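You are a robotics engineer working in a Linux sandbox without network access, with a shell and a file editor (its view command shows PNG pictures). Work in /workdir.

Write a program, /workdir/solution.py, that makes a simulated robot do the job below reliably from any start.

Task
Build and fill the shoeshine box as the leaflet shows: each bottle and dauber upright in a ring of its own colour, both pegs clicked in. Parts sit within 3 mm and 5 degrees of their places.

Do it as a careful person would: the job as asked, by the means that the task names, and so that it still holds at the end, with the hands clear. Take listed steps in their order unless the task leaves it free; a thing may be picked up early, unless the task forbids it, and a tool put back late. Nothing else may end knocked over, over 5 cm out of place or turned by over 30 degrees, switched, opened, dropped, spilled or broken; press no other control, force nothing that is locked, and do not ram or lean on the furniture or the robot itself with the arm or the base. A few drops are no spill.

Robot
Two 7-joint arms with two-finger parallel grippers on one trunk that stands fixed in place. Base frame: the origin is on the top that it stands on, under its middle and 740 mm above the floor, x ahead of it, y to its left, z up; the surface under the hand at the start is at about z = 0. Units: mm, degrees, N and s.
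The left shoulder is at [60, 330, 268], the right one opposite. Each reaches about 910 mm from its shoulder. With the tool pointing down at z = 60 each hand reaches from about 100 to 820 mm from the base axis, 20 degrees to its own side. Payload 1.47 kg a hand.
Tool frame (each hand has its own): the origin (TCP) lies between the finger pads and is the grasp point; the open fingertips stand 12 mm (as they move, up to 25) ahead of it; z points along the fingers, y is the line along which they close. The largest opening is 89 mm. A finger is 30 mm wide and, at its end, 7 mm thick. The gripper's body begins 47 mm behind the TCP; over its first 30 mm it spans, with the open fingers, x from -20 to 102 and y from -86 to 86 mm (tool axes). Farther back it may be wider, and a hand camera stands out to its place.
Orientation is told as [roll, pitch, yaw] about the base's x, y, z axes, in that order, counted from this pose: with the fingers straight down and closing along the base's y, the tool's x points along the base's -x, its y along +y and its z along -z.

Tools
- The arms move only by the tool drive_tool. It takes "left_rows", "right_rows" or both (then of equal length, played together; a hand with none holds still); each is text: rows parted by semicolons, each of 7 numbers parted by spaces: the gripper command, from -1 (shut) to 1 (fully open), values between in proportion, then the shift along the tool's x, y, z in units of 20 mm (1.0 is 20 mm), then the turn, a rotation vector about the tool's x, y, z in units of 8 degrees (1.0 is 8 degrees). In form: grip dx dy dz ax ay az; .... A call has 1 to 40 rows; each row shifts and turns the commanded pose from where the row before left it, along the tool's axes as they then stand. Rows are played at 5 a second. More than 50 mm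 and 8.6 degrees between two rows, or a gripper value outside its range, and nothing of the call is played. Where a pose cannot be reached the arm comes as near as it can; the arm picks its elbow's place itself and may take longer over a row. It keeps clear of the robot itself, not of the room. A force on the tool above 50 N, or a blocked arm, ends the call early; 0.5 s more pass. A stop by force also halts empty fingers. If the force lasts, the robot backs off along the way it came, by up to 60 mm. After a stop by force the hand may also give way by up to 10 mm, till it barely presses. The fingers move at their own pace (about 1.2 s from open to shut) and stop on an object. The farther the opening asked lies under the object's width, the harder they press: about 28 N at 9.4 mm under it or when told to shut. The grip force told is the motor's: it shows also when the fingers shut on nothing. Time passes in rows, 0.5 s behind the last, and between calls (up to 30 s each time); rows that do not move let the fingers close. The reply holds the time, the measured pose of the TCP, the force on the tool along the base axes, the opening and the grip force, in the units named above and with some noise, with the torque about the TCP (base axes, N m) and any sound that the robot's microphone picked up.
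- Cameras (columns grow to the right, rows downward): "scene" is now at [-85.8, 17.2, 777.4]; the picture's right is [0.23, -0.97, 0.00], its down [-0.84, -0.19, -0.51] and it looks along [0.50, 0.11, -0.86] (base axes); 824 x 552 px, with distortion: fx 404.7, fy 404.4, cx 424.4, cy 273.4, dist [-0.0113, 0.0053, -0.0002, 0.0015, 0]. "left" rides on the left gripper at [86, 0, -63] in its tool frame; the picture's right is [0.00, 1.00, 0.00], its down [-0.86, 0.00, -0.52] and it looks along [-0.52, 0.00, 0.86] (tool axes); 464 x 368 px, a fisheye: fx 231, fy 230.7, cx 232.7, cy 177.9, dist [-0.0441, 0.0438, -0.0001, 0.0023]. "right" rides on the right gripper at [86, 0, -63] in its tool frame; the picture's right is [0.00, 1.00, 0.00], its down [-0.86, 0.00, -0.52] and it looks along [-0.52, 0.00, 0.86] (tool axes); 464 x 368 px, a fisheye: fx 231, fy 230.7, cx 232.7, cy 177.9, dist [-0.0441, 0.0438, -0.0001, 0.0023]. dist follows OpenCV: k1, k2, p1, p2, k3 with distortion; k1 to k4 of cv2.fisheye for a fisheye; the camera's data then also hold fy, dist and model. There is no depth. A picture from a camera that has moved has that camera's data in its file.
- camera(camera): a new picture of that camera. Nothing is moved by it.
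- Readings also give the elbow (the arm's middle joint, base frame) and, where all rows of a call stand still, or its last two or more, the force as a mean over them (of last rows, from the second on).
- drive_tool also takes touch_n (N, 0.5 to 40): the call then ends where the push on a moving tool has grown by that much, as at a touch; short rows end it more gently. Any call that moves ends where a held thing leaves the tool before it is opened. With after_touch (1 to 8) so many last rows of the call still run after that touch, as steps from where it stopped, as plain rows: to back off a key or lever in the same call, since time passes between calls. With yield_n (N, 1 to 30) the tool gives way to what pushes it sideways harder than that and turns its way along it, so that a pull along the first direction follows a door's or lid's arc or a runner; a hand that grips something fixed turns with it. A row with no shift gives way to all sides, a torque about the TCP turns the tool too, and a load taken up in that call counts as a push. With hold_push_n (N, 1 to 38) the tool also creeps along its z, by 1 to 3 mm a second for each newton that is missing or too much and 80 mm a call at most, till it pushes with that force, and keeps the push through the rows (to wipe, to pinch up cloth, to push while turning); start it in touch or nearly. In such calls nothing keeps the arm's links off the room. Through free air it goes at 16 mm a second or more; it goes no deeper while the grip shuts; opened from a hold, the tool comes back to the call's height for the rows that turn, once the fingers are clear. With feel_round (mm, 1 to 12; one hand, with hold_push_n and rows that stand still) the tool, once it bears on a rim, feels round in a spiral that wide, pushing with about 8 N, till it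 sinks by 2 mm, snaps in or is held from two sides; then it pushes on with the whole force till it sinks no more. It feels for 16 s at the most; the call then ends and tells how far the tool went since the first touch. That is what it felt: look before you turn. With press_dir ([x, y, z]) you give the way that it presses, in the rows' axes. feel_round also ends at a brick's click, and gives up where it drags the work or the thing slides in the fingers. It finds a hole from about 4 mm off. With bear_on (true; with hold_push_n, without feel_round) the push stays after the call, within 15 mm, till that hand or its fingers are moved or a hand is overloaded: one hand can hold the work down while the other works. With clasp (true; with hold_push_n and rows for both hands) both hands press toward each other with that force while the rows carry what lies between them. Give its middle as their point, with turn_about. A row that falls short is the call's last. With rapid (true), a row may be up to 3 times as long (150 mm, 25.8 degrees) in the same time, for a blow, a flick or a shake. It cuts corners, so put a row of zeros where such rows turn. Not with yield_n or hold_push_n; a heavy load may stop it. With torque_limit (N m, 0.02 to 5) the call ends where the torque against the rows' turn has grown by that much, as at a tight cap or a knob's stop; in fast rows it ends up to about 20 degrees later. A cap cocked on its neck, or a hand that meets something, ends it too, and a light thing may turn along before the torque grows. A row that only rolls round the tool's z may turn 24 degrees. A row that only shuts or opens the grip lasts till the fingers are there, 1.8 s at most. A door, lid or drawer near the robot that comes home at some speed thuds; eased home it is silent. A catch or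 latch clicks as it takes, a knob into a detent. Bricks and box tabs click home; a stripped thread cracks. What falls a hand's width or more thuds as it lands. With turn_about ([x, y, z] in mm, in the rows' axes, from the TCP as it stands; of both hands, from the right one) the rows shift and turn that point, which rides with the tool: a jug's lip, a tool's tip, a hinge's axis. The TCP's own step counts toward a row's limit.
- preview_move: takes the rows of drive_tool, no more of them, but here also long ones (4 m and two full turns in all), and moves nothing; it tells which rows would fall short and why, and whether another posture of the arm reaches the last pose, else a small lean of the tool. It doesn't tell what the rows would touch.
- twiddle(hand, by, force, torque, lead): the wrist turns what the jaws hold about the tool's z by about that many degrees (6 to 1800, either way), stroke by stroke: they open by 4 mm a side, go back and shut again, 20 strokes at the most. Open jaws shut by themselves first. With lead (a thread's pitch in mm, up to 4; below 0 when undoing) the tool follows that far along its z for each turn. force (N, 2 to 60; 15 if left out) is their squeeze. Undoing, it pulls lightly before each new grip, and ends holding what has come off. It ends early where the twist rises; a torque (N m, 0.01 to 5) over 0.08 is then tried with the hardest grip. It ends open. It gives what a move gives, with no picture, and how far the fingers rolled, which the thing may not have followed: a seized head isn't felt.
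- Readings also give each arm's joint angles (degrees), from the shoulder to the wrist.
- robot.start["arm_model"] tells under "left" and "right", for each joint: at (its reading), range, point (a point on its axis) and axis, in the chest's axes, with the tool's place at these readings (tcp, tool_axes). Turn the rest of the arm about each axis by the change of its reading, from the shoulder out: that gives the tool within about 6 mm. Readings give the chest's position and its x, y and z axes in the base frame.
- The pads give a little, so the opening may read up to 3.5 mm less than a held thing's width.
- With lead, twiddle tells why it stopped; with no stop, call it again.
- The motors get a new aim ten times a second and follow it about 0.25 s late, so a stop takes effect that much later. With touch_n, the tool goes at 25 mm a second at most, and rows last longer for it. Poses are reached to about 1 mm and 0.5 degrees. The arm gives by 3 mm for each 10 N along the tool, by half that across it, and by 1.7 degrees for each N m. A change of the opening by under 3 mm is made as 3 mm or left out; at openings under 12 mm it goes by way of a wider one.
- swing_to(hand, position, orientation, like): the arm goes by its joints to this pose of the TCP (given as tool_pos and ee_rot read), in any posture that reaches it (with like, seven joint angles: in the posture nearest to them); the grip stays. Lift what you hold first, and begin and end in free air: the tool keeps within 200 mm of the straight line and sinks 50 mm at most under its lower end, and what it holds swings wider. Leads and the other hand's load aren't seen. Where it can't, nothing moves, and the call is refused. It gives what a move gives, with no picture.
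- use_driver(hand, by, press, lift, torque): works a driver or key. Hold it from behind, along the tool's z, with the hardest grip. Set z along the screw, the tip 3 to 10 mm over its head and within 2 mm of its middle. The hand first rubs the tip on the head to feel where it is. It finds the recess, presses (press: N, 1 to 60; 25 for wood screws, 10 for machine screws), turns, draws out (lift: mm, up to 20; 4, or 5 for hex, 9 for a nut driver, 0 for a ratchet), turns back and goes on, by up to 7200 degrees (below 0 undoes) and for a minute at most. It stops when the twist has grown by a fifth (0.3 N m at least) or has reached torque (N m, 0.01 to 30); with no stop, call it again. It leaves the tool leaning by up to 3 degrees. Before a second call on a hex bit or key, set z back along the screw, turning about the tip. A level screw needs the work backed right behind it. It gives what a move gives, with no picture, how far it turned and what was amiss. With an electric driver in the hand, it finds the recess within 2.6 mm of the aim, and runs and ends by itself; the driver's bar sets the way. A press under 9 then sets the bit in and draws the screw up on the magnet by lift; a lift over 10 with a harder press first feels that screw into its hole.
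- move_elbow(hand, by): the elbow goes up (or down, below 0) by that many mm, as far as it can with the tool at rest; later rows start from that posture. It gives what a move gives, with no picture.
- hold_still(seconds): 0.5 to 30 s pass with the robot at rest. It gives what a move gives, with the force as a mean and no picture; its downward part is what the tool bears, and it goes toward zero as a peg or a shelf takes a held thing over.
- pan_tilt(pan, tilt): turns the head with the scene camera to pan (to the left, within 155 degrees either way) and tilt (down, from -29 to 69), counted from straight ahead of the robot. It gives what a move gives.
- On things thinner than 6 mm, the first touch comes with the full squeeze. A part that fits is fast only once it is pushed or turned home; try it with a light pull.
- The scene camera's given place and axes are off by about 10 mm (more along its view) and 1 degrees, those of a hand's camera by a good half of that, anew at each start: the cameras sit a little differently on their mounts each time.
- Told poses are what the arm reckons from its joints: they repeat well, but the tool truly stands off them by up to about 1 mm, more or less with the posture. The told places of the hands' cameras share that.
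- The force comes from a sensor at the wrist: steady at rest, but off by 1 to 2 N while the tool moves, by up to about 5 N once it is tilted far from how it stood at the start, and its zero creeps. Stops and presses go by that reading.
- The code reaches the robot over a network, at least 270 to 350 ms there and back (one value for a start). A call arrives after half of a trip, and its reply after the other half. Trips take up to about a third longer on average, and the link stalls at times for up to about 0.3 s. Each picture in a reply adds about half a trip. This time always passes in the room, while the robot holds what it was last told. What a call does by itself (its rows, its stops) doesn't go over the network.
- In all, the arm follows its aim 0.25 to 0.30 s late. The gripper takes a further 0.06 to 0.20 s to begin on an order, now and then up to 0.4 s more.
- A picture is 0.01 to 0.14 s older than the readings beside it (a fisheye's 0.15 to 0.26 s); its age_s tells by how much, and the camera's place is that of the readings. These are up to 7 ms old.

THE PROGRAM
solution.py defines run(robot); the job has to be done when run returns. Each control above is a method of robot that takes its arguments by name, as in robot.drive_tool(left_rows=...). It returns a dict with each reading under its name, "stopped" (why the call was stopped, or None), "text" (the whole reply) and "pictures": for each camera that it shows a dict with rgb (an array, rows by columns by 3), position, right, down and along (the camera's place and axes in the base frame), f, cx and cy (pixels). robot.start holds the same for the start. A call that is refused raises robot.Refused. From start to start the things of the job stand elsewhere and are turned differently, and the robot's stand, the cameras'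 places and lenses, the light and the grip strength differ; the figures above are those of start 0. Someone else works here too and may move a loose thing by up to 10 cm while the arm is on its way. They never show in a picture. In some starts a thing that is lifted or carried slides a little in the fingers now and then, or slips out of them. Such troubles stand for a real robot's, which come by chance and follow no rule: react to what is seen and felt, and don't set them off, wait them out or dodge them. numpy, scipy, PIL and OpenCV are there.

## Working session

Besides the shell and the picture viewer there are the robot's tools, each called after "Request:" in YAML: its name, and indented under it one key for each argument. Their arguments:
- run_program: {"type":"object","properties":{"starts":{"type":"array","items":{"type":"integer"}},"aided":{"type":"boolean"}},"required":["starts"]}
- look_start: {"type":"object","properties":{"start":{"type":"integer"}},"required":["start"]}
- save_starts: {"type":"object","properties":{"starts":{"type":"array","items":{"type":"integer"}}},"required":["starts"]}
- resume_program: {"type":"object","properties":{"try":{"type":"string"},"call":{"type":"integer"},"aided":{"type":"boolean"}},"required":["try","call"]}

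Start 0 reads:
t: 0.0
left_tool_pos: [427.7, 280.7, 273.9]
left_ee_rot: [0.0, 0.0, 0.0]
left_wrist_force: [0.0, 0.0, 0.0]
left_moment: [0.0, 0.0, 0.0]
left_grip_width: 88.8
left_grip_force: 0.1
left_joint angles: [50.1, -26.2, -35.8, 129.4, -15.7, 73.0, -158.2]
left_elbow: [24.9, 420.0, 550.0]
right_tool_pos: [317.4, -34.6, 380.2]
right_ee_rot: [0.0, -0.1, 0.1]
right_wrist_force: [0.0, 0.0, 0.0]
right_moment: [0.0, 0.0, 0.0]
right_grip_width: 88.8
right_grip_force: 0.1
right_joint angles: [40.5, -16.0, 7.0, 108.3, 1.9, 87.6, -133.0]
right_elbow: [32.0, -345.1, 564.0]
chest position: [-0.1, 0.0, 268.0]
chest axes: [[1.0, -0.0002, 0.0], [0.0002, 1.0, 0.0], [0.0, 0.0, 1.0]]
head pan, tilt: [13.0, 59.4]
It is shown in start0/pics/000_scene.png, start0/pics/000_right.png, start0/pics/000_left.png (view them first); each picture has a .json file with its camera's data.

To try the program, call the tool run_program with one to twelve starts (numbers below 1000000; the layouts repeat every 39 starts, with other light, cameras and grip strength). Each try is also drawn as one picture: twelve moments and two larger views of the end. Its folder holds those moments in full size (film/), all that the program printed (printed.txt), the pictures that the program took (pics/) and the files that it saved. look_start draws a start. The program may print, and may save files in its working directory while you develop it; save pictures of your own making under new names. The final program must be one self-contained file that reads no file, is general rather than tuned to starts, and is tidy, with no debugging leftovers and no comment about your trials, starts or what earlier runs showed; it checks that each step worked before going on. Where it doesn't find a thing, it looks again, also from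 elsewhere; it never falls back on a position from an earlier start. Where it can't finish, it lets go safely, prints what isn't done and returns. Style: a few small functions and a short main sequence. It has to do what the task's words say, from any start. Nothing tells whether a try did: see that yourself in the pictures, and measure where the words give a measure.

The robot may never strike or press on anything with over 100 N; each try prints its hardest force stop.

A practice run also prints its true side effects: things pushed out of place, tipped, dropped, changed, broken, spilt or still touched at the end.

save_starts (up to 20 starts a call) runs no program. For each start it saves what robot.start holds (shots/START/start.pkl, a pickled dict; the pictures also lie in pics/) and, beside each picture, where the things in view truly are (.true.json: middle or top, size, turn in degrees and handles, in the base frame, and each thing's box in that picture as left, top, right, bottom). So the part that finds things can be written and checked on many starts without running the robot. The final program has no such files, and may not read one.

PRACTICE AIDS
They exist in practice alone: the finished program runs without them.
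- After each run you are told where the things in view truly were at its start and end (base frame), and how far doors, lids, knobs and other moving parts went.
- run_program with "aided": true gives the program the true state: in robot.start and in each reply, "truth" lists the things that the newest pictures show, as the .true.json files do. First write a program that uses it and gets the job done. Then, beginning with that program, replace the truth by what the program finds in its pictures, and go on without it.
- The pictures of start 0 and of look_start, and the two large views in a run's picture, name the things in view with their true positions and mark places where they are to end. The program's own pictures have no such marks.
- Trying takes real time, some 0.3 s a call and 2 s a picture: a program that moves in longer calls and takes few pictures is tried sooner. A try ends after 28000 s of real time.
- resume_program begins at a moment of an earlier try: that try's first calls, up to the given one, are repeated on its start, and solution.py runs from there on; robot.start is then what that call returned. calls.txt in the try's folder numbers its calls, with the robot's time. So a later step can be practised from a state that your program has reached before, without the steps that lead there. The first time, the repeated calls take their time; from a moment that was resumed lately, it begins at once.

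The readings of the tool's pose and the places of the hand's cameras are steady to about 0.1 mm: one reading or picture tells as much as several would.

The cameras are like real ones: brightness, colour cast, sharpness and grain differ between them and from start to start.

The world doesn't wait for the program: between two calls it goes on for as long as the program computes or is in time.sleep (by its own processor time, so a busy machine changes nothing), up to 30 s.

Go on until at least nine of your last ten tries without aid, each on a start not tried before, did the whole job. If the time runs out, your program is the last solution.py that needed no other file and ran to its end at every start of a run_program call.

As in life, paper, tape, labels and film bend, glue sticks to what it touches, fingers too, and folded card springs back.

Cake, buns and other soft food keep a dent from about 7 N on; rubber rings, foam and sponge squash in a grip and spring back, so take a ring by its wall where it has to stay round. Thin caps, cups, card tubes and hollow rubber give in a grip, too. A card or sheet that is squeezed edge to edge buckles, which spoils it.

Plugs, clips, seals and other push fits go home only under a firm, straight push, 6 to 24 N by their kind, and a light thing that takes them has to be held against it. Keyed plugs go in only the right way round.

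```bash
cd /workdir; ls -laR . | head -50; cat start0/pics/*.json; nproc; free -g; python3 -V
```

```text
.:
total 16
drwxr-xr-x  4 agent agent 4096 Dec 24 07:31 .
drwxr-xr-x 22 root  root  4096 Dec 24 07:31 ..
drwxr-xr-x  2 agent agent 4096 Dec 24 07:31 pics
drwxr-xr-x  3 agent agent 4096 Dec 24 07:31 start0

./pics:
total 8
drwxr-xr-x 2 agent agent 4096 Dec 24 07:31 .
drwxr-xr-x 4 agent agent 4096 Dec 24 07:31 ..

./start0:
total 12
drwxr-xr-x 3 agent agent 4096 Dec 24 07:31 .
drwxr-xr-x 4 agent agent 4096 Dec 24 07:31 ..
drwxr-xr-x 2 agent agent 4096 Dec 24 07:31 pics

./start0/pics:
total 1184
drwxr-xr-x 2 agent agent   4096 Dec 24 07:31 .
drwxr-xr-x 3 agent agent   4096 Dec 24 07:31 ..
-rw-r--r-- 1 agent agent    271 Jan  1  1970 000_left.json
-rw-r--r-- 1 agent agent 226471 Jan  1  1970 000_left.png
-rw-r--r-- 1 agent agent    270 Jan  1  1970 000_right.json
-rw-r--r-- 1 agent agent 252581 Jan  1  1970 000_right.png
-rw-r--r-- 1 agent agent    273 Jan  1  1970 000_scene.json
-rw-r--r-- 1 agent agent 705569 Jan  1  1970 000_scene.png
{"position": [341.2, 281.3, 336.8], "right": [0.0005, 1.0, -0.0005], "down": [0.8555, -0.0002, 0.5178], "along": [0.5178, -0.0007, -0.8555], "f": 231.0, "cx": 232.7, "cy": 177.9, "fy": 230.7, "dist": [-0.0441, 0.0438, -0.0001, 0.0023], "model": "fisheye", "age_s": 0.231}{"position": [232.5, -34.2, 443.8], "right": [-0.0018, 1.0, -0.0004], "down": [0.8552, 0.0018, 0.5184], "along": [0.5184, 0.0005, -0.8552], "f": 231.0, "cx": 232.7, "cy": 177.9, "fy": 230.7, "dist": [-0.0441, 0.0438, -0.0001, 0.0023], "model": "fisheye", "age_s": 0.225}{"position": [-85.8, 17.2, 777.4], "right": [0.2253, -0.9743, 0.0], "down": [-0.8382, -0.1938, -0.5097], "along": [0.4966, 0.1148, -0.8603], "f": 404.7, "cx": 424.4, "cy": 273.4, "fy": 404.4, "dist": [-0.0113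, 0.0053, -0.0002, 0.0015, 0], "model": "radial", "age_s": 0.044}2
               total        used        free      shared  buff/cache   available
Mem:               3           0           3           0           0           3
Swap:              0           0           0
Python 3.13.15
```

View /workdir/start0/pics/000_scene.png

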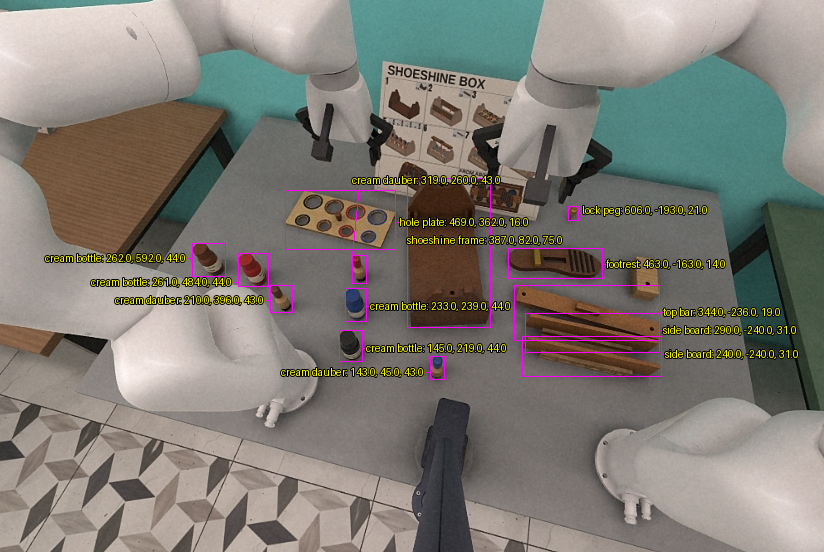

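View /workdir/start0/pics/000_right.png

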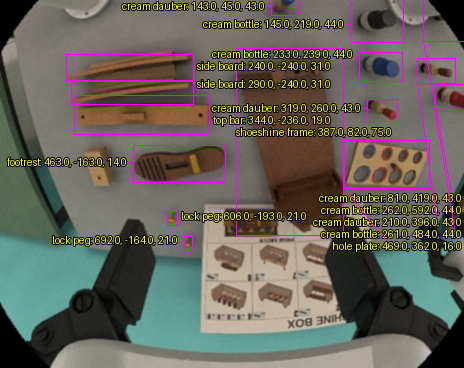

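View /workdir/start0/pics/000_left.png

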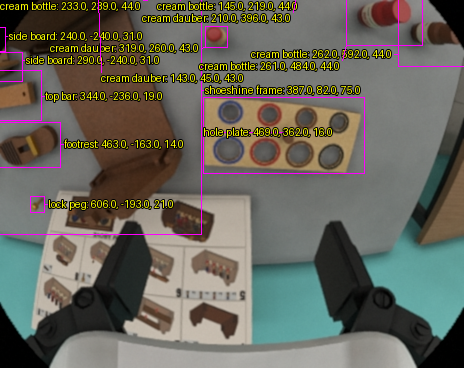

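Request:
save_starts:
  starts: [0,1,2,3,4,5,6,7,8,9,10,11,12,13,14,15,16,17,18,19]

```text
shots/0: start.pkl, pics/000_scene.true.json, pics/000_right.true.json, pics/000_left.true.json
shots/1: start.pkl, pics/000_scene.true.json, pics/000_right.true.json, pics/000_left.true.json
shots/2: start.pkl, pics/000_scene.true.json, pics/000_right.true.json, pics/000_left.true.json
shots/3: start.pkl, pics/000_scene.true.json, pics/000_right.true.json, pics/000_left.true.json
shots/4: start.pkl, pics/000_scene.true.json, pics/000_right.true.json, pics/000_left.true.json
shots/5: start.pkl, pics/000_scene.true.json, pics/000_right.true.json, pics/000_left.true.json
shots/6: start.pkl, pics/000_scene.true.json, pics/000_right.true.json, pics/000_left.true.json
shots/7: start.pkl, pics/000_scene.true.json, pics/000_right.true.json, pics/000_left.true.json
shots/8: start.pkl, pics/000_scene.true.json, pics/000_right.true.json, pics/000_left.true.json
shots/9: start.pkl, pics/000_scene.true.json, pics/000_right.true.json, pics/000_left.true.json
shots/10: start.pkl, pics/000_scene.true.json, pics/000_right.true.json, pics/000_left.true.json
shots/11: start.pkl, pics/000_scene.true.json, pics/000_right.true.json, pics/000_left.true.json
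shots/12: start.pkl, pics/000_scene.true.json, pics/000_right.true.json, pics/000_left.true.json
shots/13: start.pkl, pics/000_scene.true.json, pics/000_right.true.json, pics/000_left.true.json
shots/14: start.pkl, pics/000_scene.true.json, pics/000_right.true.json, pics/000_left.true.json
shots/15: start.pkl, pics/000_scene.true.json, pics/000_right.true.json, pics/000_left.true.json
shots/16: start.pkl, pics/000_scene.true.json, pics/000_right.true.json, pics/000_left.true.json
shots/17: start.pkl, pics/000_scene.true.json, pics/000_right.true.json, pics/000_left.true.json
shots/18: start.pkl, pics/000_scene.true.json, pics/000_right.true.json, pics/000_left.true.json
shots/19: start.pkl, pics/000_scene.true.json, pics/000_right.true.json, pics/000_left.true.json
```

Request:
look_start:
  start: 1

```text
t: 0.0
left_tool_pos: [340.0, 193.5, 339.0]
left_ee_rot: [-0.1, -0.1, -0.1]
left_wrist_force: [0.0, 0.0, 0.0]
left_moment: [0.0, 0.0, 0.0]
left_grip_width: 88.8
left_grip_force: 0.0
left_joint angles: [62.7, -37.4, -25.6, 127.8, -15.2, 86.8, -137.4]
left_elbow: [16.1, 464.9, 528.9]
right_tool_pos: [375.8, -109.6, 298.4]
right_ee_rot: [0.0, 0.0, 0.0]
right_wrist_force: [0.0, 0.0, 0.0]
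right_moment: [0.0, 0.0, 0.0]
right_grip_width: 88.8
right_grip_force: 0.0
right_joint angles: [57.6, -19.5, -19.5, 123.7, -6.6, 74.8, -139.1]
right_elbow: [46.8, -381.9, 560.9]
chest position: [-0.0, -0.1, 268.0]
chest axes: [[1.0, -0.0002, 0.0], [0.0002, 1.0, 0.0], [0.0, 0.0, 1.0]]
head pan, tilt: [0.9, 63.0]
pictures: runs/002_start1/pics/000_scene.png, runs/002_start1/pics/000_right.png, runs/002_start1/pics/000_left.png
```

```bash
cd /workdir; ls shots/0 shots/0/pics runs/*; cat shots/0/pics/000_scene.true.json; echo; python3 -c "
import pickle
s=pickle.load(open('shots/0/start.pkl','rb'))
for k,v in s.items():
    if k=='pictures':
        for c,p in v.items(): print(c,{a:(b if a!='rgb' else b.shape) for a,b in p.items()})
    else: print(k,repr(v))
"; pip list 2>/dev/null
```

```text
runs/002_start1:
pics

shots/0:
pics
start.pkl

shots/0/pics:
000_left.json
000_left.png
000_left.true.json
000_right.json
000_right.png
000_right.true.json
000_scene.json
000_scene.png
000_scene.true.json
{"time_s": 0.0, "things": [{"name": "shoeshine frame", "centre": [387.0, 82.0, 75.0], "size": [284.0, 160.0, 150.0], "yaw": -164.0, "tilt": 0, "foot_top_z": [0.0, 150.0], "box": [407, 178, 490, 327]}, {"name": "side board", "centre": [240.0, -240.0, 31.0], "size": [251.0, 8.0, 50.0], "yaw": -90.0, "tilt": 0, "foot_top_z": [6.0, 56.0], "box": [522, 336, 661, 376]}, {"name": "side board", "centre": [290.0, -240.0, 31.0], "size": [251.0, 8.0, 50.0], "yaw": -90.0, "tilt": 0, "foot_top_z": [6.0, 56.0], "box": [525, 313, 659, 352]}, {"name": "cream bottle", "centre": [145.0, 219.0, 44.0], "size": [36.0, 36.0, 87.0], "yaw": -123.0, "tilt": 0, "foot_top_z": [0.0, 87.0], "box": [339, 330, 362, 361]}, {"name": "cream dauber", "centre": [81.0, 419.0, 43.0], "size": [24.0, 24.0, 86.0], "yaw":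 -116.0, "tilt": 0, "foot_top_z": [0.0, 86.0]}, {"name": "cream bottle", "centre": [262.0, 592.0, 44.0], "size": [36.0, 36.0, 87.0], "yaw": -174.0, "tilt": 0, "foot_top_z": [0.0, 87.0], "box": [192, 243, 225, 276]}, {"name": "cream dauber", "centre": [210.0, 396.0, 43.0], "size": [24.0, 24.0, 86.0], "yaw": -168.0, "tilt": 0, "foot_top_z": [0.0, 86.0], "box": [270, 285, 292, 312]}, {"name": "cream bottle", "centre": [261.0, 484.0, 44.0], "size": [36.0, 36.0, 87.0], "yaw": -58.0, "tilt": 0, "foot_top_z": [0.0, 87.0], "box": [238, 253, 268, 286]}, {"name": "cream dauber", "centre": [319.0, 260.0, 43.0], "size": [24.0, 24.0, 86.0], "yaw": 26.0, "tilt": 0, "foot_top_z": [0.0, 86.0], "box": [352, 255, 366, 283]}, {"name": "cream bottle", "centre": [233.0, 239.0, 44.0], "size": [36.0, 36.0, 87.0], "yaw": 123.0, "tilt": 0, "foot_top_z": [0.0, 87.0], "box": [345, 288, 366, 321]}, {"name": "cream dauber", "centre": [143.0, 45.0, 43.0], "size": [24.0, 24.0, 86.0], "yaw": 85.0, "tilt": 0, "foot_top_z": [0.0, 86.0], "box": [430, 356, 444, 379]}, {"name": "hole plate", "centre": [469.0, 362.0, 16.0], "size": [250.0, 111.0, 32.0], "yaw": -93.0, "tilt": 0, "foot_top_z": [0.0, 32.0], "box": [285, 190, 395, 249]}, {"name": "top bar", "centre": [344.0, -236.0, 19.0], "size": [296.0, 40.0, 38.0], "yaw": -94.0, "tilt": 0, "foot_top_z": [0.0, 38.0], "box": [514, 285, 659, 340]}, {"name": "footrest", "centre": [463.0, -163.0, 14.0], "size": [210.0, 71.0, 27.0], "yaw": -80.0, "tilt": 0, "foot_top_z": [0.0, 27.0], "box": [508, 248, 602, 278]}, {"name": "lock peg", "centre": [692.0, -164.0, 21.0], "size": [18.0, 18.0, 41.0], "yaw": 108.0, "tilt": 0, "foot_top_z": [0.0, 41.0]}, {"name": "lock peg", "centre": [606.0, -193.0, 21.0], "size": [18.0, 18.0, 41.0], "yaw": 79.0, "tilt": 0, "foot_top_z": [0.0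, 41.0], "box": [568, 206, 578, 220]}]}
stopped None
text 't: 0.0\nleft_tool_pos: [427.7, 280.7, 273.9]\nleft_ee_rot: [0.0, 0.0, 0.0]\nleft_wrist_force: [0.0, 0.0, 0.0]\nleft_moment: [0.0, 0.0, 0.0]\nleft_grip_width: 88.8\nleft_grip_force: 0.1\nleft_joint angles: [50.1, -26.2, -35.8, 129.4, -15.7, 73.0, -158.2]\nleft_elbow: [24.9, 420.0, 550.0]\nright_tool_pos: [317.4, -34.6, 380.2]\nright_ee_rot: [0.0, -0.1, 0.1]\nright_wrist_force: [0.0, 0.0, 0.0]\nright_moment: [0.0, 0.0, 0.0]\nright_grip_width: 88.8\nright_grip_force: 0.1\nright_joint angles: [40.5, -16.0, 7.0, 108.3, 1.9, 87.6, -133.0]\nright_elbow: [32.0, -345.1, 564.0]\nchest position: [-0.1, 0.0, 268.0]\nchest axes: [[1.0, -0.0002, 0.0], [0.0002, 1.0, 0.0], [0.0, 0.0, 1.0]]\nhead pan, tilt: [13.0, 59.4]'
t 0.0
left_tool_pos [427.7, 280.7, 273.9]
left_ee_rot [0.0, 0.0, 0.0]
left_wrist_force [0.0, 0.0, 0.0]
left_moment [0.0, 0.0, 0.0]
left_grip_width 88.8
left_grip_force 0.1
left_joint angles [50.1, -26.2, -35.8, 129.4, -15.7, 73.0, -158.2]
left_elbow [24.9, 420.0, 550.0]
right_tool_pos [317.4, -34.6, 380.2]
right_ee_rot [0.0, -0.1, 0.1]
right_wrist_force [0.0, 0.0, 0.0]
right_moment [0.0, 0.0, 0.0]
right_grip_width 88.8
right_grip_force 0.1
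right_joint angles [40.5, -16.0, 7.0, 108.3, 1.9, 87.6, -133.0]
right_elbow [32.0, -345.1, 564.0]
chest position [-0.1, 0.0, 268.0]
chest axes [[1.0, -0.0002, 0.0], [0.0002, 1.0, 0.0], [0.0, 0.0, 1.0]]
head pan, tilt [13.0, 59.4]
scene {'position': array([-85.8,  17.2, 777.4]), 'right': array([ 0.2253, -0.9743,  0.    ]), 'down': array([-0.8382, -0.1938, -0.5097]), 'along': array([ 0.4966,  0.1148, -0.8603]), 'f': 404.7, 'cx': 424.4, 'cy': 273.4, 'fy': 404.4, 'dist': array([-0.0113,  0.0053, -0.0002,  0.0015,  0.    ]), 'model': 'radial', 'age_s': 0.044, 'rgb': (552, 824, 3)}
right {'position': array([232.5, -34.2, 443.8]), 'right': array([-1.8e-03,  1.0e+00, -4.0e-04]), 'down': array([0.8552, 0.0018, 0.5184]), 'along': array([ 5.184e-01,  5.000e-04, -8.552e-01]), 'f': 231.0, 'cx': 232.7, 'cy': 177.9, 'fy': 230.7, 'dist': array([-0.0441,  0.0438, -0.0001,  0.0023]), 'model': 'fisheye', 'age_s': 0.225, 'rgb': (368, 464, 3)}
left {'position': array([341.2, 281.3, 336.8]), 'right': array([ 5.e-04,  1.e+00, -5.e-04]), 'down': array([ 8.555e-01, -2.000e-04,  5.178e-01]), 'along': array([ 5.178e-01, -7.000e-04, -8.555e-01]), 'f': 231.0, 'cx': 232.7, 'cy': 177.9, 'fy': 230.7, 'dist': array([-0.0441,  0.0438, -0.0001,  0.0023]), 'model': 'fisheye', 'age_s': 0.231, 'rgb': (368, 464, 3)}
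arm_model {'left': {'at': [50.07, -26.24, -35.83, 129.39, -15.68, 73.0, -158.18], 'range': [[-175.0, 175.0], [-116.0, 118.0], [-175.0, 175.0], [-3.0, 181.0], [-175.0, 175.0], [-95.0, 178.0], [-175.0, 175.0]], 'point': [[60.0, 330.0, 0.0], [60.0, 330.0, 0.0], [-23.1, 429.3, 262.8], [24.9, 419.8, 281.7], [357.0, 309.3, 252.9], [357.0, 309.3, 252.9], [427.6, 281.0, 156.0]], 'axis': [[0.0, 0.0, -1.0], [0.7668, 0.6418, 0.0], [0.2838, -0.3391, -0.8969], [0.2847, 0.923, -0.2588], [-0.8877, 0.3558, 0.2922], [0.3719, 0.9283, -0.0003], [0.0, 0.0004, 1.0]], 'slides': [False, False, False, False, False, False, False], 'tcp': [427.6, 280.9, 6.2], 'tool_axes': [[-1.0, 0.0003, 0.0], [0.0003, 1.0, -0.0004], [0.0, -0.0004, -1.0]]}, 'right': {'at': [40.5, -16.04, 6.95, 108.31, 1.87, 87.58, -133.0], 'range': [[-175.0, 175.0], [-116.0, 118.0], [-175.0, 175.0], [-3.0, 181.0], [-175.0, 175.0], [-95.0, 178.0], [-175.0, 175.0]], 'point': [[60.0, -330.0, 0.0], [60.0, -330.0, 0.0], [-1.6, -382.6, 281.6], [32.4, -345.2, 296.0], [265.6, -90.4, 359.2], [265.6, -90.4, 359.2], [317.5, -34.7, 262.2]], 'axis': [[0.0, 0.0, 1.0], [-0.6494, 0.7604, 0.0], [-0.2101, -0.1794, 0.9611], [-0.7331, 0.6793, -0.0334], [0.6801, 0.7319, -0.0416], [-0.7326, 0.6807, -0.0008], [0.0009, -0.0001, -1.0]], 'slides': [False, False, False, False, False, False, False], 'tcp': [317.6, -34.8, 112.4], 'tool_axes': [[-1.0, -0.0018, -0.0009], [-0.0018, 1.0, -0.0001], [0.0009, -0.0001, -1.0]]}}
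```

View /workdir/runs/002_start1/pics/000_scene.png

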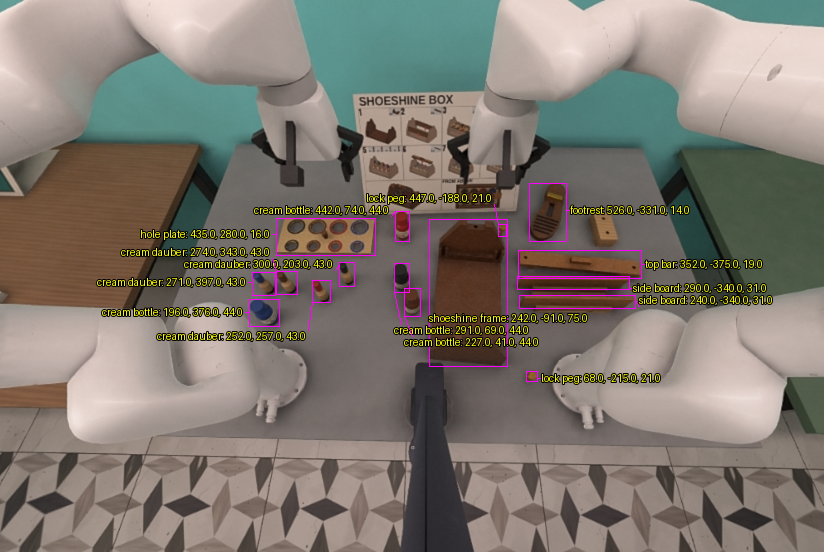

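Request:
save_starts:
  starts: [20,21,22,23,24,25,26,27,28,29,30,31,32,33,34,35,36,37,38]

```text
shots/20: start.pkl, pics/000_scene.true.json, pics/000_right.true.json, pics/000_left.true.json
shots/21: start.pkl, pics/000_scene.true.json, pics/000_right.true.json, pics/000_left.true.json
shots/22: start.pkl, pics/000_scene.true.json, pics/000_right.true.json, pics/000_left.true.json
shots/23: start.pkl, pics/000_scene.true.json, pics/000_right.true.json, pics/000_left.true.json
shots/24: start.pkl, pics/000_scene.true.json, pics/000_right.true.json, pics/000_left.true.json
shots/25: start.pkl, pics/000_scene.true.json, pics/000_right.true.json, pics/000_left.true.json
shots/26: start.pkl, pics/000_scene.true.json, pics/000_right.true.json, pics/000_left.true.json
shots/27: start.pkl, pics/000_scene.true.json, pics/000_right.true.json, pics/000_left.true.json
shots/28: start.pkl, pics/000_scene.true.json, pics/000_right.true.json, pics/000_left.true.json
shots/29: start.pkl, pics/000_scene.true.json, pics/000_right.true.json, pics/000_left.true.json
shots/30: start.pkl, pics/000_scene.true.json, pics/000_right.true.json, pics/000_left.true.json
shots/31: start.pkl, pics/000_scene.true.json, pics/000_right.true.json, pics/000_left.true.json
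shots/32: start.pkl, pics/000_scene.true.json, pics/000_right.true.json, pics/000_left.true.json
shots/33: start.pkl, pics/000_scene.true.json, pics/000_right.true.json, pics/000_left.true.json
shots/34: start.pkl, pics/000_scene.true.json, pics/000_right.true.json, pics/000_left.true.json
shots/35: start.pkl, pics/000_scene.true.json, pics/000_right.true.json, pics/000_left.true.json
shots/36: start.pkl, pics/000_scene.true.json, pics/000_right.true.json, pics/000_left.true.json
shots/37: start.pkl, pics/000_scene.true.json, pics/000_right.true.json, pics/000_left.true.json
shots/38: start.pkl, pics/000_scene.true.json, pics/000_right.true.json, pics/000_left.true.json
```

```bash
cd /workdir; mkdir -p v; python3 -c "
import cv2,numpy as np
ims=[cv2.imread(f'shots/{i}/pics/000_scene.png')[60:440,130:750] for i in range(12)]
for i,m in enumerate(ims): cv2.putText(m,str(i),(5,25),0,1,(0,0,255),2)
cv2.imwrite('v/a.png',np.vstack([np.hstack(ims[3*r:3*r+3]) for r in range(4)]))
"
```

```text
(no output)
```

View /workdir/v/a.png

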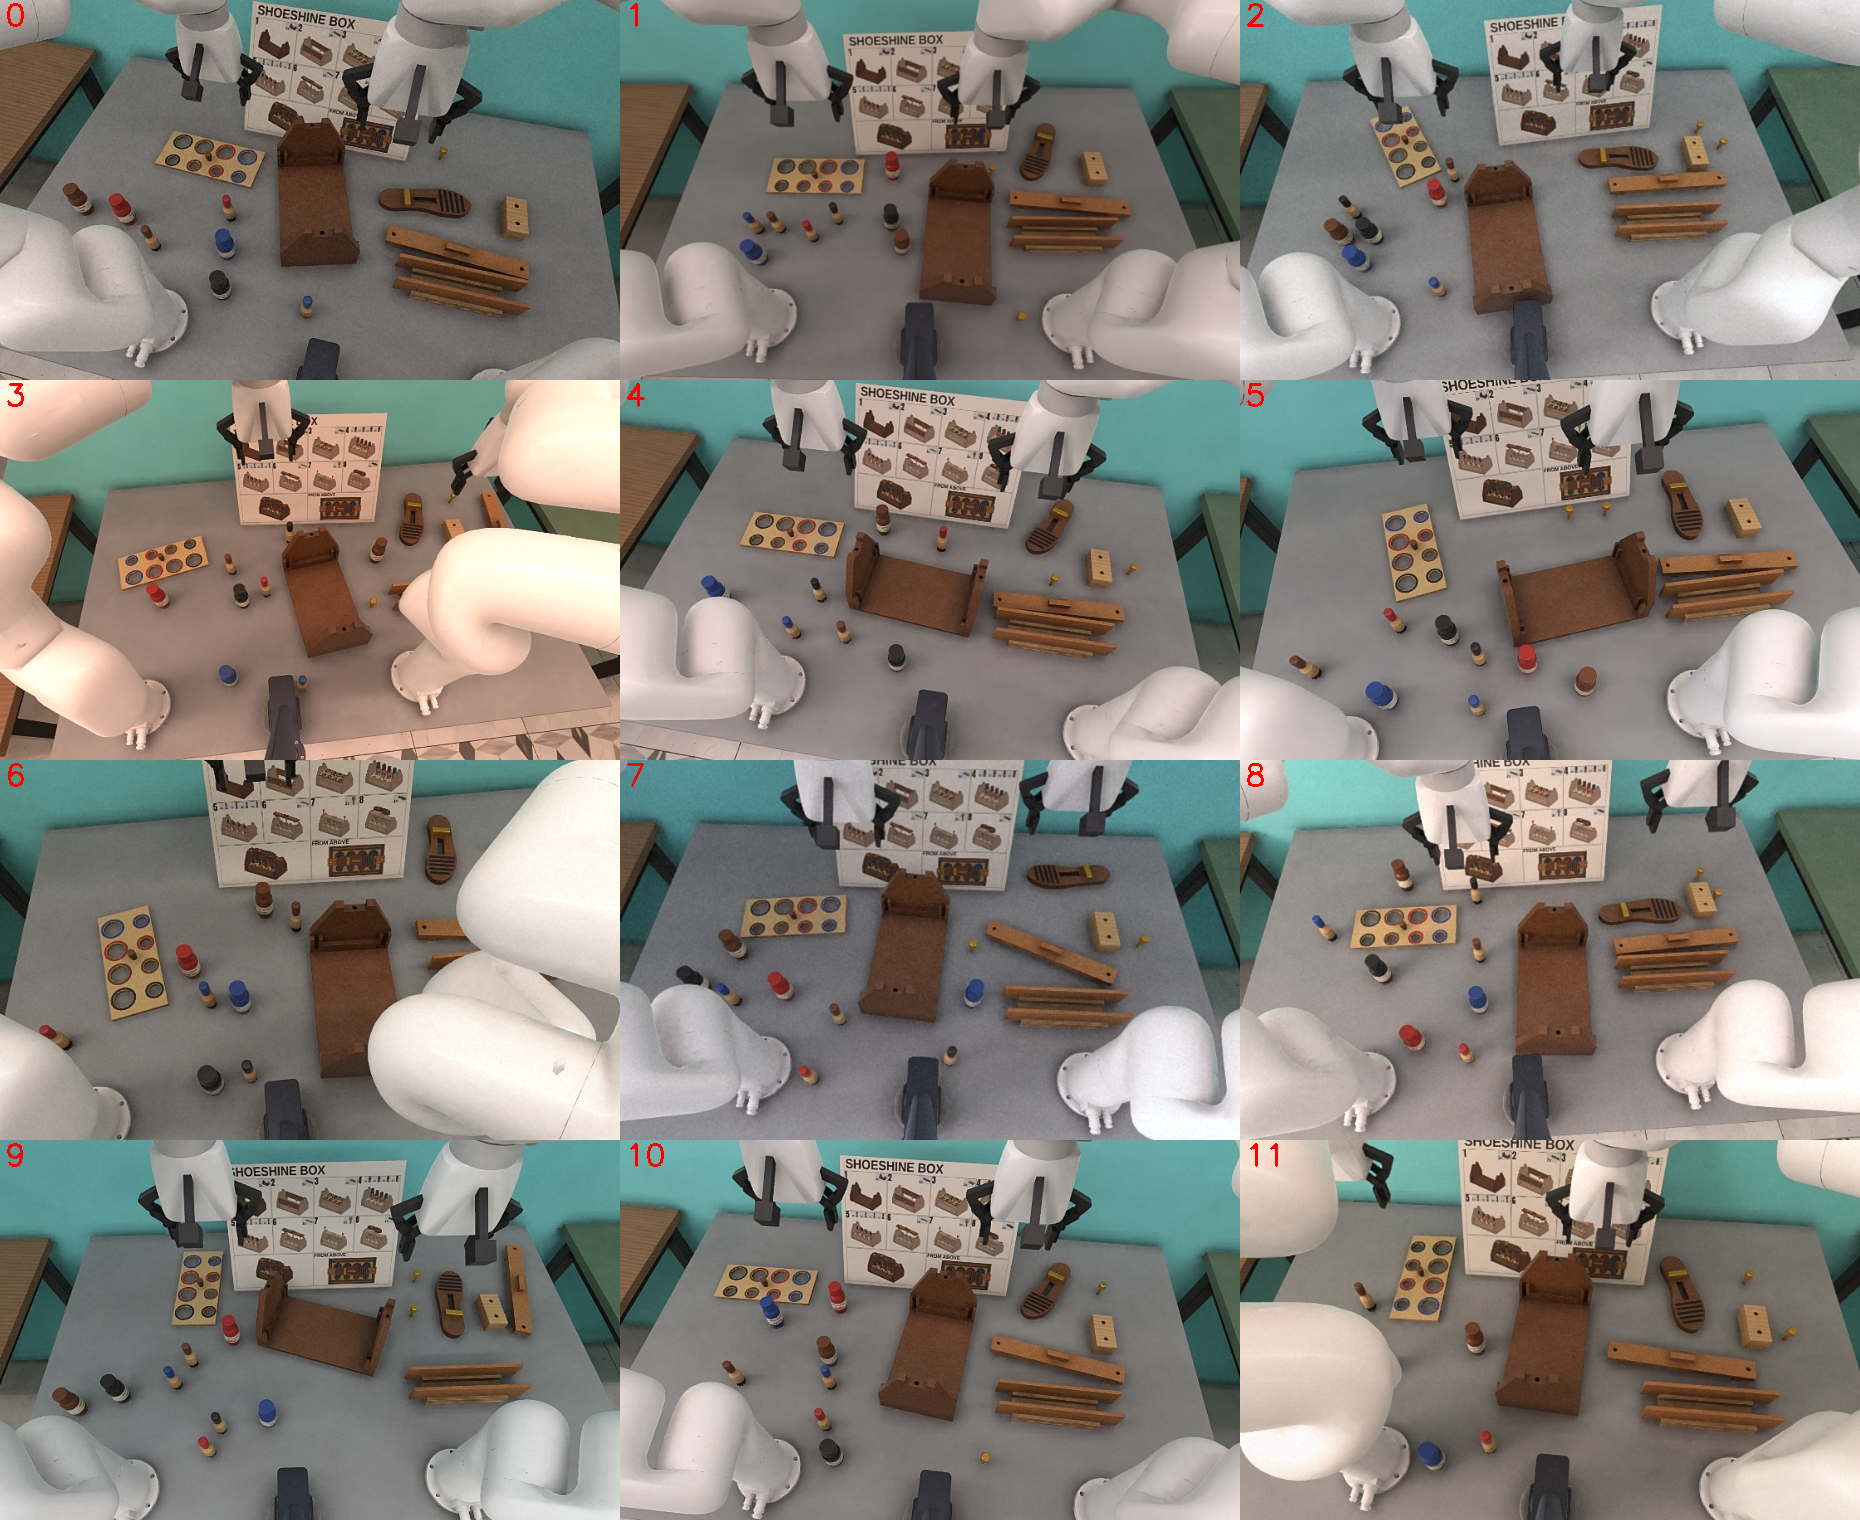

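```bash
cd /workdir; cat > truth.py <<'E'
import json,glob
def things(i):
    out=[]
    for c in ('scene','left','right'):
        for t in json.load(open(f'/workdir/shots/{i}/pics/000_{c}.true.json'))['things']:
            if not any(o['name']==t['name'] and o['centre']==t['centre'] for o in out): out.append(t)
    return out
E
python3 -c "
from truth import *
import collections
S=collections.defaultdict(set)
for i in range(39):
    T=things(i)
    def f(n,y=True): return ' '.join('(%d,%d%s)'%(t['centre'][0],t['centre'][1],',%d'%t['yaw'] if y else '') for t in T if t['name']==n)
    print(i,len(T),'F',f('shoeshine frame'),'S',f('side board'),'H',f('hole plate'),'T',f('top bar'),'R',f('footrest'),'P',f('lock peg',0))
    for t in T: S[t['name']].add((tuple(t['size']),tuple(t['foot_top_z']),t['tilt'],tuple(k for k in t if k!='box')))
for k,v in S.items(): print(k,v)
"
```

```text
0 16 F (387,82,-164) S (240,-240,-90) (290,-240,-90) H (469,362,-93) T (344,-236,-94) R (463,-163,-80) P (692,-164) (606,-193)
1 16 F (242,-91,-4) S (240,-340,-90) (290,-340,-90) H (435,280,-90) T (352,-375,-95) R (526,-331,159) P (68,-215) (447,-188)
2 16 F (222,41,6) S (240,-340,-90) (290,-340,-90) H (535,308,26) T (376,-367,-88) R (460,-259,-92) P (543,-492) (485,-539)
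3 16 F (285,-131,-172) S (240,-440,-90) (290,-440,-90) H (469,315,103) T (462,-701,-8) R (543,-455,163) P (258,-260) (600,-599)
4 16 F (326,70,-96) S (240,-240,-90) (290,-240,-90) H (449,419,-89) T (337,-258,-88) R (583,-251,154) P (404,-248) (466,-439)
5 16 F (311,-129,-84) S (240,-440,-90) (290,-440,-90) H (487,211,10) T (344,-482,-94) R (530,-438,180) P (529,-161) (527,-249)
6 16 F (231,-157,177) S (240,-440,-90) (290,-440,-90) H (383,286,12) T (362,-461,-98) R (604,-425,168) P (587,-555) (118,-474)
7 16 F (321,45,-5) S (190,-290,-90) (240,-290,-90) H (430,330,-84) T (350,-276,-114) R (584,-352,96) P (353,-102) (384,-490)
8 16 F (235,-67,176) S (240,-340,-90) (290,-340,-90) H (435,280,-90) T (346,-370,-87) R (440,-304,-87) P (543,-475) (470,-500)
9 16 F (420,-85,70) S (240,-390,-90) (290,-390,-90) H (582,235,-1) T (540,-606,-14) R (499,-421,-8) P (580,-343) (466,-313)
10 16 F (357,36,173) S (240,-240,-90) (290,-240,-90) H (528,485,-89) T (380,-249,-100) R (588,-241,153) P (129,-94) (598,-372)
11 16 F (326,29,-3) S (190,-290,-90) (240,-290,-90) H (498,336,-179) T (314,-246,-95) R (496,-265,-166) P (394,-477) (540,-412)
12 16 F (365,28,99) S (190,-340,-90) (240,-340,-90) H (458,316,-157) T (300,-418,-93) R (476,-295,180) P (427,-381) (627,-339)
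13 16 F (258,-15,67) S (240,-340,-90) (290,-340,-90) H (461,278,-178) T (353,-404,88) R (465,-252,-84) P (121,-228) (551,-311)
14 16 F (290,115,-88) S (190,-190,-90) (240,-190,-90) H (390,436,-94) T (319,-196,-91) R (469,-175,-17) P (269,-170) (417,-444)
15 16 F (328,-215,-89) S (240,-540,-90) (290,-540,-90) H (485,121,176) T (352,-561,-90) R (638,-590,-52) P (485,-543) (491,-609)
16 16 F (229,73,-95) S (240,-290,-90) (290,-290,-90) H (430,339,-77) T (367,-322,-97) R (465,-152,88) P (593,-250) (512,-302)
17 16 F (265,-174,123) S (240,-540,-90) (290,-540,-90) H (548,75,1) T (335,-576,88) R (458,-495,-90) P (187,-563) (457,-269)
18 16 F (325,180,-90) S (240,-140,-90) (290,-140,-90) H (414,485,-96) T (363,-159,-91) R (451,-124,-94) P (570,-88) (471,-349)
19 16 F (353,-261,-13) S (240,-540,-90) (290,-540,-90) H (410,28,-26) T (354,-601,-91) R (449,-528,-86) P (572,-633) (624,-519)
20 16 F (395,-194,180) S (240,-440,-90) (290,-440,-90) H (453,47,-77) T (347,-487,-91) R (454,-400,-90) P (452,-652) (526,-320)
21 16 F (263,-34,-79) S (190,-340,-90) (240,-340,-90) H (463,333,-96) T (316,-394,-83) R (431,-279,-93) P (525,-387) (612,-321)
22 16 F (385,-215,-46) S (240,-540,-90) (290,-540,-90) H (519,126,-89) T (594,-693,-123) R (431,-499,89) P (321,-509) (364,-684)
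23 16 F (218,64,-79) S (240,-240,-90) (290,-240,-90) H (441,396,-84) T (366,-212,-91) R (592,-194,-18) P (411,-460) (622,-343)
24 16 F (340,-32,-89) S (240,-340,-90) (290,-340,-90) H (426,282,-87) T (534,-564,-11) R (451,-312,91) P (356,-257) (533,-302)
25 16 F (256,-139,178) S (240,-440,-90) (290,-440,-90) H (416,102,96) T (423,-642,164) R (527,-450,173) P (553,-330) (503,-267)
26 16 F (368,56,-28) S (240,-290,-90) (290,-290,-90) H (487,506,5) T (363,-323,-90) R (612,-345,70) P (453,-258) (40,-122)
27 16 F (163,-14,-91) S (240,-340,-90) (290,-340,-90) H (479,377,-86) T (494,-377,167) R (442,-171,-86) P (544,-502) (484,-525)
28 16 F (340,-103,1) S (240,-390,-90) (290,-390,-90) H (435,230,-90) T (336,-521,90) R (507,-416,-167) P (401,-302) (207,-353)
29 16 F (274,43,-84) S (190,-290,-90) (240,-290,-90) H (499,408,-110) T (293,-331,-92) R (377,-244,-94) P (536,-277) (472,-284)
30 16 F (384,-173,179) S (240,-440,-90) (290,-440,-90) H (441,185,-88) T (357,-485,87) R (444,-379,-92) P (336,-298) (516,-315)
31 16 F (321,44,-86) S (190,-290,-90) (240,-290,-90) H (483,394,71) T (290,-332,-91) R (419,-263,-80) P (597,-335) (562,-393)
32 16 F (345,-209,-91) S (240,-540,-90) (290,-540,-90) H (437,85,-89) T (378,-558,-105) R (574,-565,161) P (475,-421) (509,-686)
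33 16 F (323,-35,-90) S (240,-340,-90) (290,-340,-90) H (458,336,-152) T (371,-356,82) R (585,-353,171) P (475,-100) (625,-450)
34 16 F (183,-118,79) S (240,-440,-90) (290,-440,-90) H (562,244,-68) T (335,-406,-90) R (440,-209,-88) P (173,-441) (467,-428)
35 16 F (390,15,-175) S (240,-240,-90) (290,-240,-90) H (428,336,82) T (369,-284,-93) R (482,-201,-89) P (481,-458) (623,-346)
36 16 F (294,-80,-93) S (190,-390,-90) (240,-390,-90) H (539,235,-175) T (292,-442,-92) R (436,-298,91) P (63,-452) (474,-561)
37 16 F (302,191,-89) S (240,-140,-90) (290,-140,-90) H (412,506,-105) T (357,-195,-81) R (605,-102,-173) P (401,-378) (447,47)
38 16 F (246,-79,-25) S (240,-440,-90) (290,-440,-90) H (459,224,176) T (365,-381,-91) R (474,-373,-96) P (563,-508) (423,-638)
shoeshine frame {((284.0, 160.0, 150.0), (0.0, 150.0), 0, ('name', 'centre', 'size', 'yaw', 'tilt', 'foot_top_z'))}
side board {((251.0, 8.0, 50.0), (6.0, 56.0), 0, ('name', 'centre', 'size', 'yaw', 'tilt', 'foot_top_z'))}
cream bottle {((36.0, 36.0, 87.0), (0.0, 87.0), 0, ('name', 'centre', 'size', 'yaw', 'tilt', 'foot_top_z'))}
cream dauber {((24.0, 24.0, 86.0), (0.0, 86.0), 0, ('name', 'centre', 'size', 'yaw', 'tilt', 'foot_top_z'))}
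hole plate {((250.0, 111.0, 32.0), (0.0, 32.0), 0, ('name', 'centre', 'size', 'yaw', 'tilt', 'foot_top_z'))}
top bar {((296.0, 40.0, 38.0), (0.0, 38.0), 0, ('name', 'centre', 'size', 'yaw', 'tilt', 'foot_top_z'))}
footrest {((210.0, 71.0, 27.0), (0.0, 27.0), 0, ('name', 'centre', 'size', 'yaw', 'tilt', 'foot_top_z'))}
lock peg {((18.0, 18.0, 41.0), (5.0, 47.0), 5, ('name', 'centre', 'size', 'yaw', 'tilt', 'foot_top_z')), ((18.0, 18.0, 41.0), (0.0, 41.0), 0, ('name', 'centre', 'size', 'yaw', 'tilt', 'foot_top_z'))}
```

```bash
cd /workdir; mkdir -p dev; cat > dev/base.py <<'E'
import numpy as np, cv2
from scipy.spatial.transform import Rotation as Rot
DOWN=np.diag([-1.,1.,-1.])
def ori(roll=0,pitch=0,yaw=0): return Rot.from_euler('xyz',[roll,pitch,yaw],degrees=True).as_matrix()@DOWN
def rpy(R): return Rot.from_matrix(R@DOWN).as_euler('xyz',degrees=True)
def cam_R(p): return np.array([p['right'],p['down'],p['along']],float)
def project(p,X):
    X=np.asarray(X,float); q=(X-np.asarray(p['position']))@cam_R(p).T
    d=p['dist']
    if p['model']=='fisheye':
        r=np.hypot(q[...,0],q[...,1])+1e-9; t=np.arctan2(r,q[...,2]); t2=t*t
        s=t*(1+t2*(d[0]+t2*(d[1]+t2*(d[2]+t2*d[3]))))/r
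        x,y=q[...,0]*s,q[...,1]*s
    else:
        a,b=q[...,0]/q[...,2],q[...,1]/q[...,2]; r2=a*a+b*b; k=1+r2*(d[0]+r2*(d[1]+r2*d[4]))
        x=a*k+2*d[2]*a*b+d[3]*(r2+2*a*a); y=b*k+d[2]*(r2+2*b*b)+2*d[3]*a*b
    return np.stack([x*p['f']+p['cx'],y*p['fy']+p['cy']],-1)
def rays(p,uv):
    uv=np.asarray(uv,float).reshape(-1,1,2); K=np.array([[p['f'],0,p['cx']],[0,p['fy'],p['cy']],[0,0,1]])
    d=np.array(p['dist'],float)
    n=(cv2.fisheye.undistortPoints(uv,K,d) if p['model']=='fisheye' else cv2.undistortPoints(uv,K,d)).reshape(-1,2)
    v=np.c_[n,np.ones(len(n))]@cam_R(p)
    return v/np.linalg.norm(v,axis=1,keepdims=True)
def on_plane(p,uv,z):
    v=rays(p,uv); o=np.asarray(p['position'],float)
    return o+v*((z-o[2])/v[:,2])[:,None]
E
cat > dev/t.py <<'E'
import sys,pickle; sys.path.insert(0,'/workdir/dev'); sys.path.insert(0,'/workdir')
from base import *
from truth import things
def start(i): return pickle.load(open(f'/workdir/shots/{i}/start.pkl','rb'))
E
cd dev; python3 -c "
from t import *
s=start(2); p=s['pictures']['scene']
print(on_plane(p,[[1499-1240+130,144+60],[1647-1240+130,127+60]],0))
print(s['text'])
s=start(4); p=s['pictures']['scene']
print(on_plane(p,[[857-620+130,507-380+60],[1008-620+130,528-380+60]],0))
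print(s['text'])
for i in range(39):
    s=start(i); print(i,s['left_tool_pos'],s['right_tool_pos'],s['head pan, tilt'],s['chest position'],s['pictures']['scene']['position'], s['left_joint angles'][6], s['right_joint angles'][6])
"
```

```text
[[ 537.66894868   55.88473039    0.        ]
 [ 573.80097685 -351.18563404    0.        ]]
t: 0.0
left_tool_pos: [350.2, 175.7, 333.8]
left_ee_rot: [0.0, 0.0, 0.0]
left_wrist_force: [0.0, 0.0, 0.0]
left_moment: [0.0, 0.0, 0.0]
left_grip_width: 88.8
left_grip_force: 0.2
left_joint angles: [61.6, -33.0, -24.7, 126.5, -13.2, 84.3, -138.1]
left_elbow: [21.8, 446.0, 540.0]
right_tool_pos: [445.2, -126.9, 285.9]
right_ee_rot: [0.0, 0.0, 0.0]
right_wrist_force: [0.0, 0.0, 0.0]
right_moment: [0.0, 0.0, 0.0]
right_grip_width: 88.8
right_grip_force: 0.1
right_joint angles: [46.3, -8.7, -17.3, 116.3, -2.7, 72.0, -149.9]
right_elbow: [75.1, -337.0, 565.1]
chest position: [-0.2, -0.2, 268.0]
chest axes: [[1.0, 0.0, 0.0], [0.0, 1.0, 0.0], [0.0, 0.0, 1.0]]
head pan, tilt: [-3.2, 62.0]
[[ 594.12180015  288.03083818    0.        ]
 [ 587.96175411 -128.50982339    0.        ]]
t: 0.0
left_tool_pos: [388.7, 251.3, 320.7]
left_ee_rot: [0.0, 0.1, 0.0]
left_wrist_force: [0.0, 0.0, 0.0]
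left_moment: [0.0, 0.0, 0.0]
left_grip_width: 88.7
left_grip_force: 0.0
left_joint angles: [66.9, -38.2, -38.7, 126.5, -22.7, 85.5, -143.4]
left_elbow: [32.0, 480.0, 524.0]
right_tool_pos: [375.4, -112.0, 337.7]
right_ee_rot: [0.0, 0.0, 0.0]
right_wrist_force: [0.0, 0.0, 0.0]
right_moment: [0.0, 0.0, 0.0]
right_grip_width: 88.7
right_grip_force: 0.1
right_joint angles: [53.8, -19.3, -15.8, 117.6, -5.2, 81.1, -140.3]
right_elbow: [41.9, -378.0, 561.0]
chest position: [-0.1, 0.0, 267.9]
chest axes: [[1.0, -0.0002, 0.0], [0.0002, 1.0, 0.0], [0.0, 0.0, 1.0]]
head pan, tilt: [9.5, 60.4]
0 [427.7, 280.7, 273.9] [317.4, -34.6, 380.2] [13.0, 59.4] [-0.1, 0.0, 268.0] [-85.8  17.2 777.4] -158.2 -133.0
1 [340.0, 193.5, 339.0] [375.8, -109.6, 298.4] [0.9, 63.0] [-0.0, -0.1, 268.0] [-90.    1.1 774.7] -137.4 -139.1
2 [350.2, 175.7, 333.8] [445.2, -126.9, 285.9] [-3.2, 62.0] [-0.2, -0.2, 268.0] [-88.8  -4.  775.9] -138.1 -149.9
3 [461.8, -18.2, 353.2] [386.5, -463.3, 292.6] [-6.8, 61.8] [0.0, 0.1, 268.1] [-88.8  -8.5 776.1] -137.5 144.1
4 [388.7, 251.3, 320.7] [375.4, -112.0, 337.7] [9.5, 60.4] [-0.1, 0.0, 267.9] [-87.4  12.2 777.9] -143.4 -140.3
5 [487.6, 108.0, 279.2] [348.0, -179.8, 352.1] [-7.0, 61.1] [0.2, -0.1, 268.0] [-87.8  -8.9 777.1] -152.5 -138.0
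6 [462.6, -9.1, 353.2] [299.2, -415.6, 287.1] [-6.2, 62.4] [0.1, -0.0, 268.0] [-89.5  -7.7 775.5] -138.7 135.2
7 [367.7, 135.0, 331.1] [412.5, -209.4, 324.3] [2.4, 63.2] [0.0, 0.1, 268.0] [-90.3   2.9 774.5] -138.4 -138.9
8 [381.6, 87.9, 295.8] [374.2, -272.6, 353.0] [-3.8, 62.4] [0.1, -0.1, 267.9] [-89.3  -4.6 775.5] -140.7 -139.4
9 [373.6, 116.9, 370.5] [319.6, -226.4, 381.6] [-2.4, 59.3] [0.0, -0.0, 268.0] [-84.9  -3.2 779.4] -141.6 -136.3
10 [384.5, 257.4, 366.3] [381.8, -86.1, 364.5] [6.8, 60.8] [0.0, -0.0, 268.1] [-87.4   8.7 777.4] -134.0 -140.9
11 [403.8, 350.1, 321.9] [388.6, -46.1, 283.0] [5.1, 62.4] [-0.1, -0.0, 267.8] [-89.5   6.3 775.3] 153.8 -139.7
12 [350.6, 172.5, 346.3] [549.6, -330.3, 357.0] [-3.0, 67.9] [-0.0, -0.1, 268.1] [-97.4  -3.2 769.1] -142.2 -148.4
13 [361.0, 149.9, 361.5] [351.0, -173.0, 371.0] [3.7, 63.2] [-0.1, 0.1, 268.0] [-90.5   4.4 774.4] -139.0 -137.9
14 [381.9, 261.1, 310.0] [387.5, -56.4, 348.5] [16.1, 62.2] [-0.2, 0.0, 268.2] [-91.7  19.7 775.7] -134.4 -140.7
15 [315.5, -55.2, 379.8] [364.1, -505.9, 381.7] [-19.2, 64.5] [0.0, -0.0, 267.9] [-96.  -22.3 772.9] -123.8 139.1
16 [247.2, 683.9, 288.6] [462.6, 3.9, 366.8] [9.9, 61.4] [-0.1, 0.2, 267.9] [-88.8  12.4 776.7] 118.5 -139.0
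17 [319.1, 24.1, 371.4] [367.4, -281.5, 323.4] [-22.5, 64.3] [0.1, 0.1, 268.1] [-96.9 -26.1 772.8] -89.5 -139.3
18 [338.4, 494.5, 358.5] [319.4, 26.2, 374.4] [16.7, 60.2] [-0.0, 0.2, 268.0] [-89.1  21.2 778.2] 145.4 -126.5
19 [387.1, -56.6, 326.8] [362.3, -531.3, 284.4] [-17.9, 60.0] [-0.0, 0.1, 267.9] [-89.4 -22.7 778.5] -130.0 139.2
20 [461.9, 27.7, 316.3] [454.7, -457.6, 326.8] [-12.2, 62.0] [-0.2, -0.0, 267.9] [-90.2 -15.1 775.9] -142.4 151.3
21 [378.5, 103.0, 335.8] [380.5, -263.2, 287.7] [-3.3, 62.1] [0.1, 0.1, 267.9] [-88.9  -4.1 775.8] -143.8 -138.6
22 [384.6, -73.2, 360.9] [383.9, -529.5, 346.8] [-23.7, 64.2] [0.0, 0.1, 268.0] [-97.4 -27.4 773.3] -127.6 140.6
23 [345.0, 185.0, 376.3] [376.5, -107.4, 310.1] [4.6, 61.4] [-0.1, -0.0, 267.9] [-87.9   5.8 776.7] -135.4 -140.1
24 [371.0, 125.6, 341.7] [406.8, -220.8, 321.4] [-0.8, 61.2] [-0.0, -0.1, 268.0] [-87.4  -1.  777. ] -138.5 -138.8
25 [318.1, 38.1, 382.3] [316.4, -230.8, 377.2] [-17.0, 60.3] [0.1, 0.0, 268.0] [-89.4 -21.5 778.1] -132.7 -137.8
26 [436.3, 499.0, 292.5] [390.4, -31.9, 329.5] [3.8, 63.0] [0.0, 0.0, 268.1] [-90.1   4.7 774.8] 151.8 -138.3
27 [385.1, 69.5, 281.7] [387.2, -254.6, 339.0] [0.1, 61.7] [0.0, -0.2, 267.9] [-8.820e+01  1.000e-01  7.763e+02] -141.2 -139.0
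28 [317.6, 45.8, 382.8] [344.4, -309.2, 368.8] [-11.4, 61.9] [0.1, -0.1, 267.9] [-89.9 -14.2 776. ] -133.8 -142.5
29 [399.7, 234.2, 274.7] [385.7, -67.8, 292.5] [4.4, 62.0] [-0.1, -0.3, 267.9] [-88.8   5.5 775.9] -134.8 -141.4
30 [495.4, -4.4, 314.9] [353.9, -297.9, 363.4] [-1.0, 58.5] [-0.1, -0.1, 267.9] [-83.8  -1.4 780.6] -138.7 -137.5
31 [399.4, 234.0, 332.7] [377.6, -103.9, 362.8] [8.0, 62.9] [0.1, -0.2, 267.9] [-90.5   9.8 774.9] -135.0 -141.8
32 [461.7, -28.8, 310.5] [346.8, -438.6, 332.8] [-19.4, 63.9] [-0.1, 0.1, 268.0] [-95.2 -22.8 773.6] -136.5 146.4
33 [346.6, 182.6, 338.9] [384.4, -73.4, 302.4] [4.5, 62.3] [0.0, 0.2, 267.8] [-89.3   5.6 775.6] -134.4 -141.4
34 [386.1, 65.4, 327.6] [369.6, -279.0, 353.6] [-3.9, 62.5] [-0.0, 0.0, 268.2] [-89.5  -4.9 775.3] -139.9 -139.5
35 [381.6, 262.5, 300.3] [382.5, -84.0, 377.2] [8.5, 60.3] [0.0, -0.1, 268.0] [-87.   10.9 778.1] -134.2 -141.4
36 [492.4, 4.3, 336.0] [351.3, -301.2, 337.5] [-13.9, 65.8] [-0.0, -0.0, 267.9] [-96.1 -15.9 771.3] -139.9 -138.2
37 [68.3, 730.4, 296.9] [389.3, 48.8, 330.8] [19.2, 59.2] [-0.0, 0.1, 268.0] [-88.9  24.7 779.6] 91.5 -130.6
38 [370.5, 127.2, 368.6] [397.6, -235.7, 324.7] [-4.0, 62.5] [0.2, 0.2, 268.1] [-89.4  -4.9 775.4] -139.0 -139.1
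```

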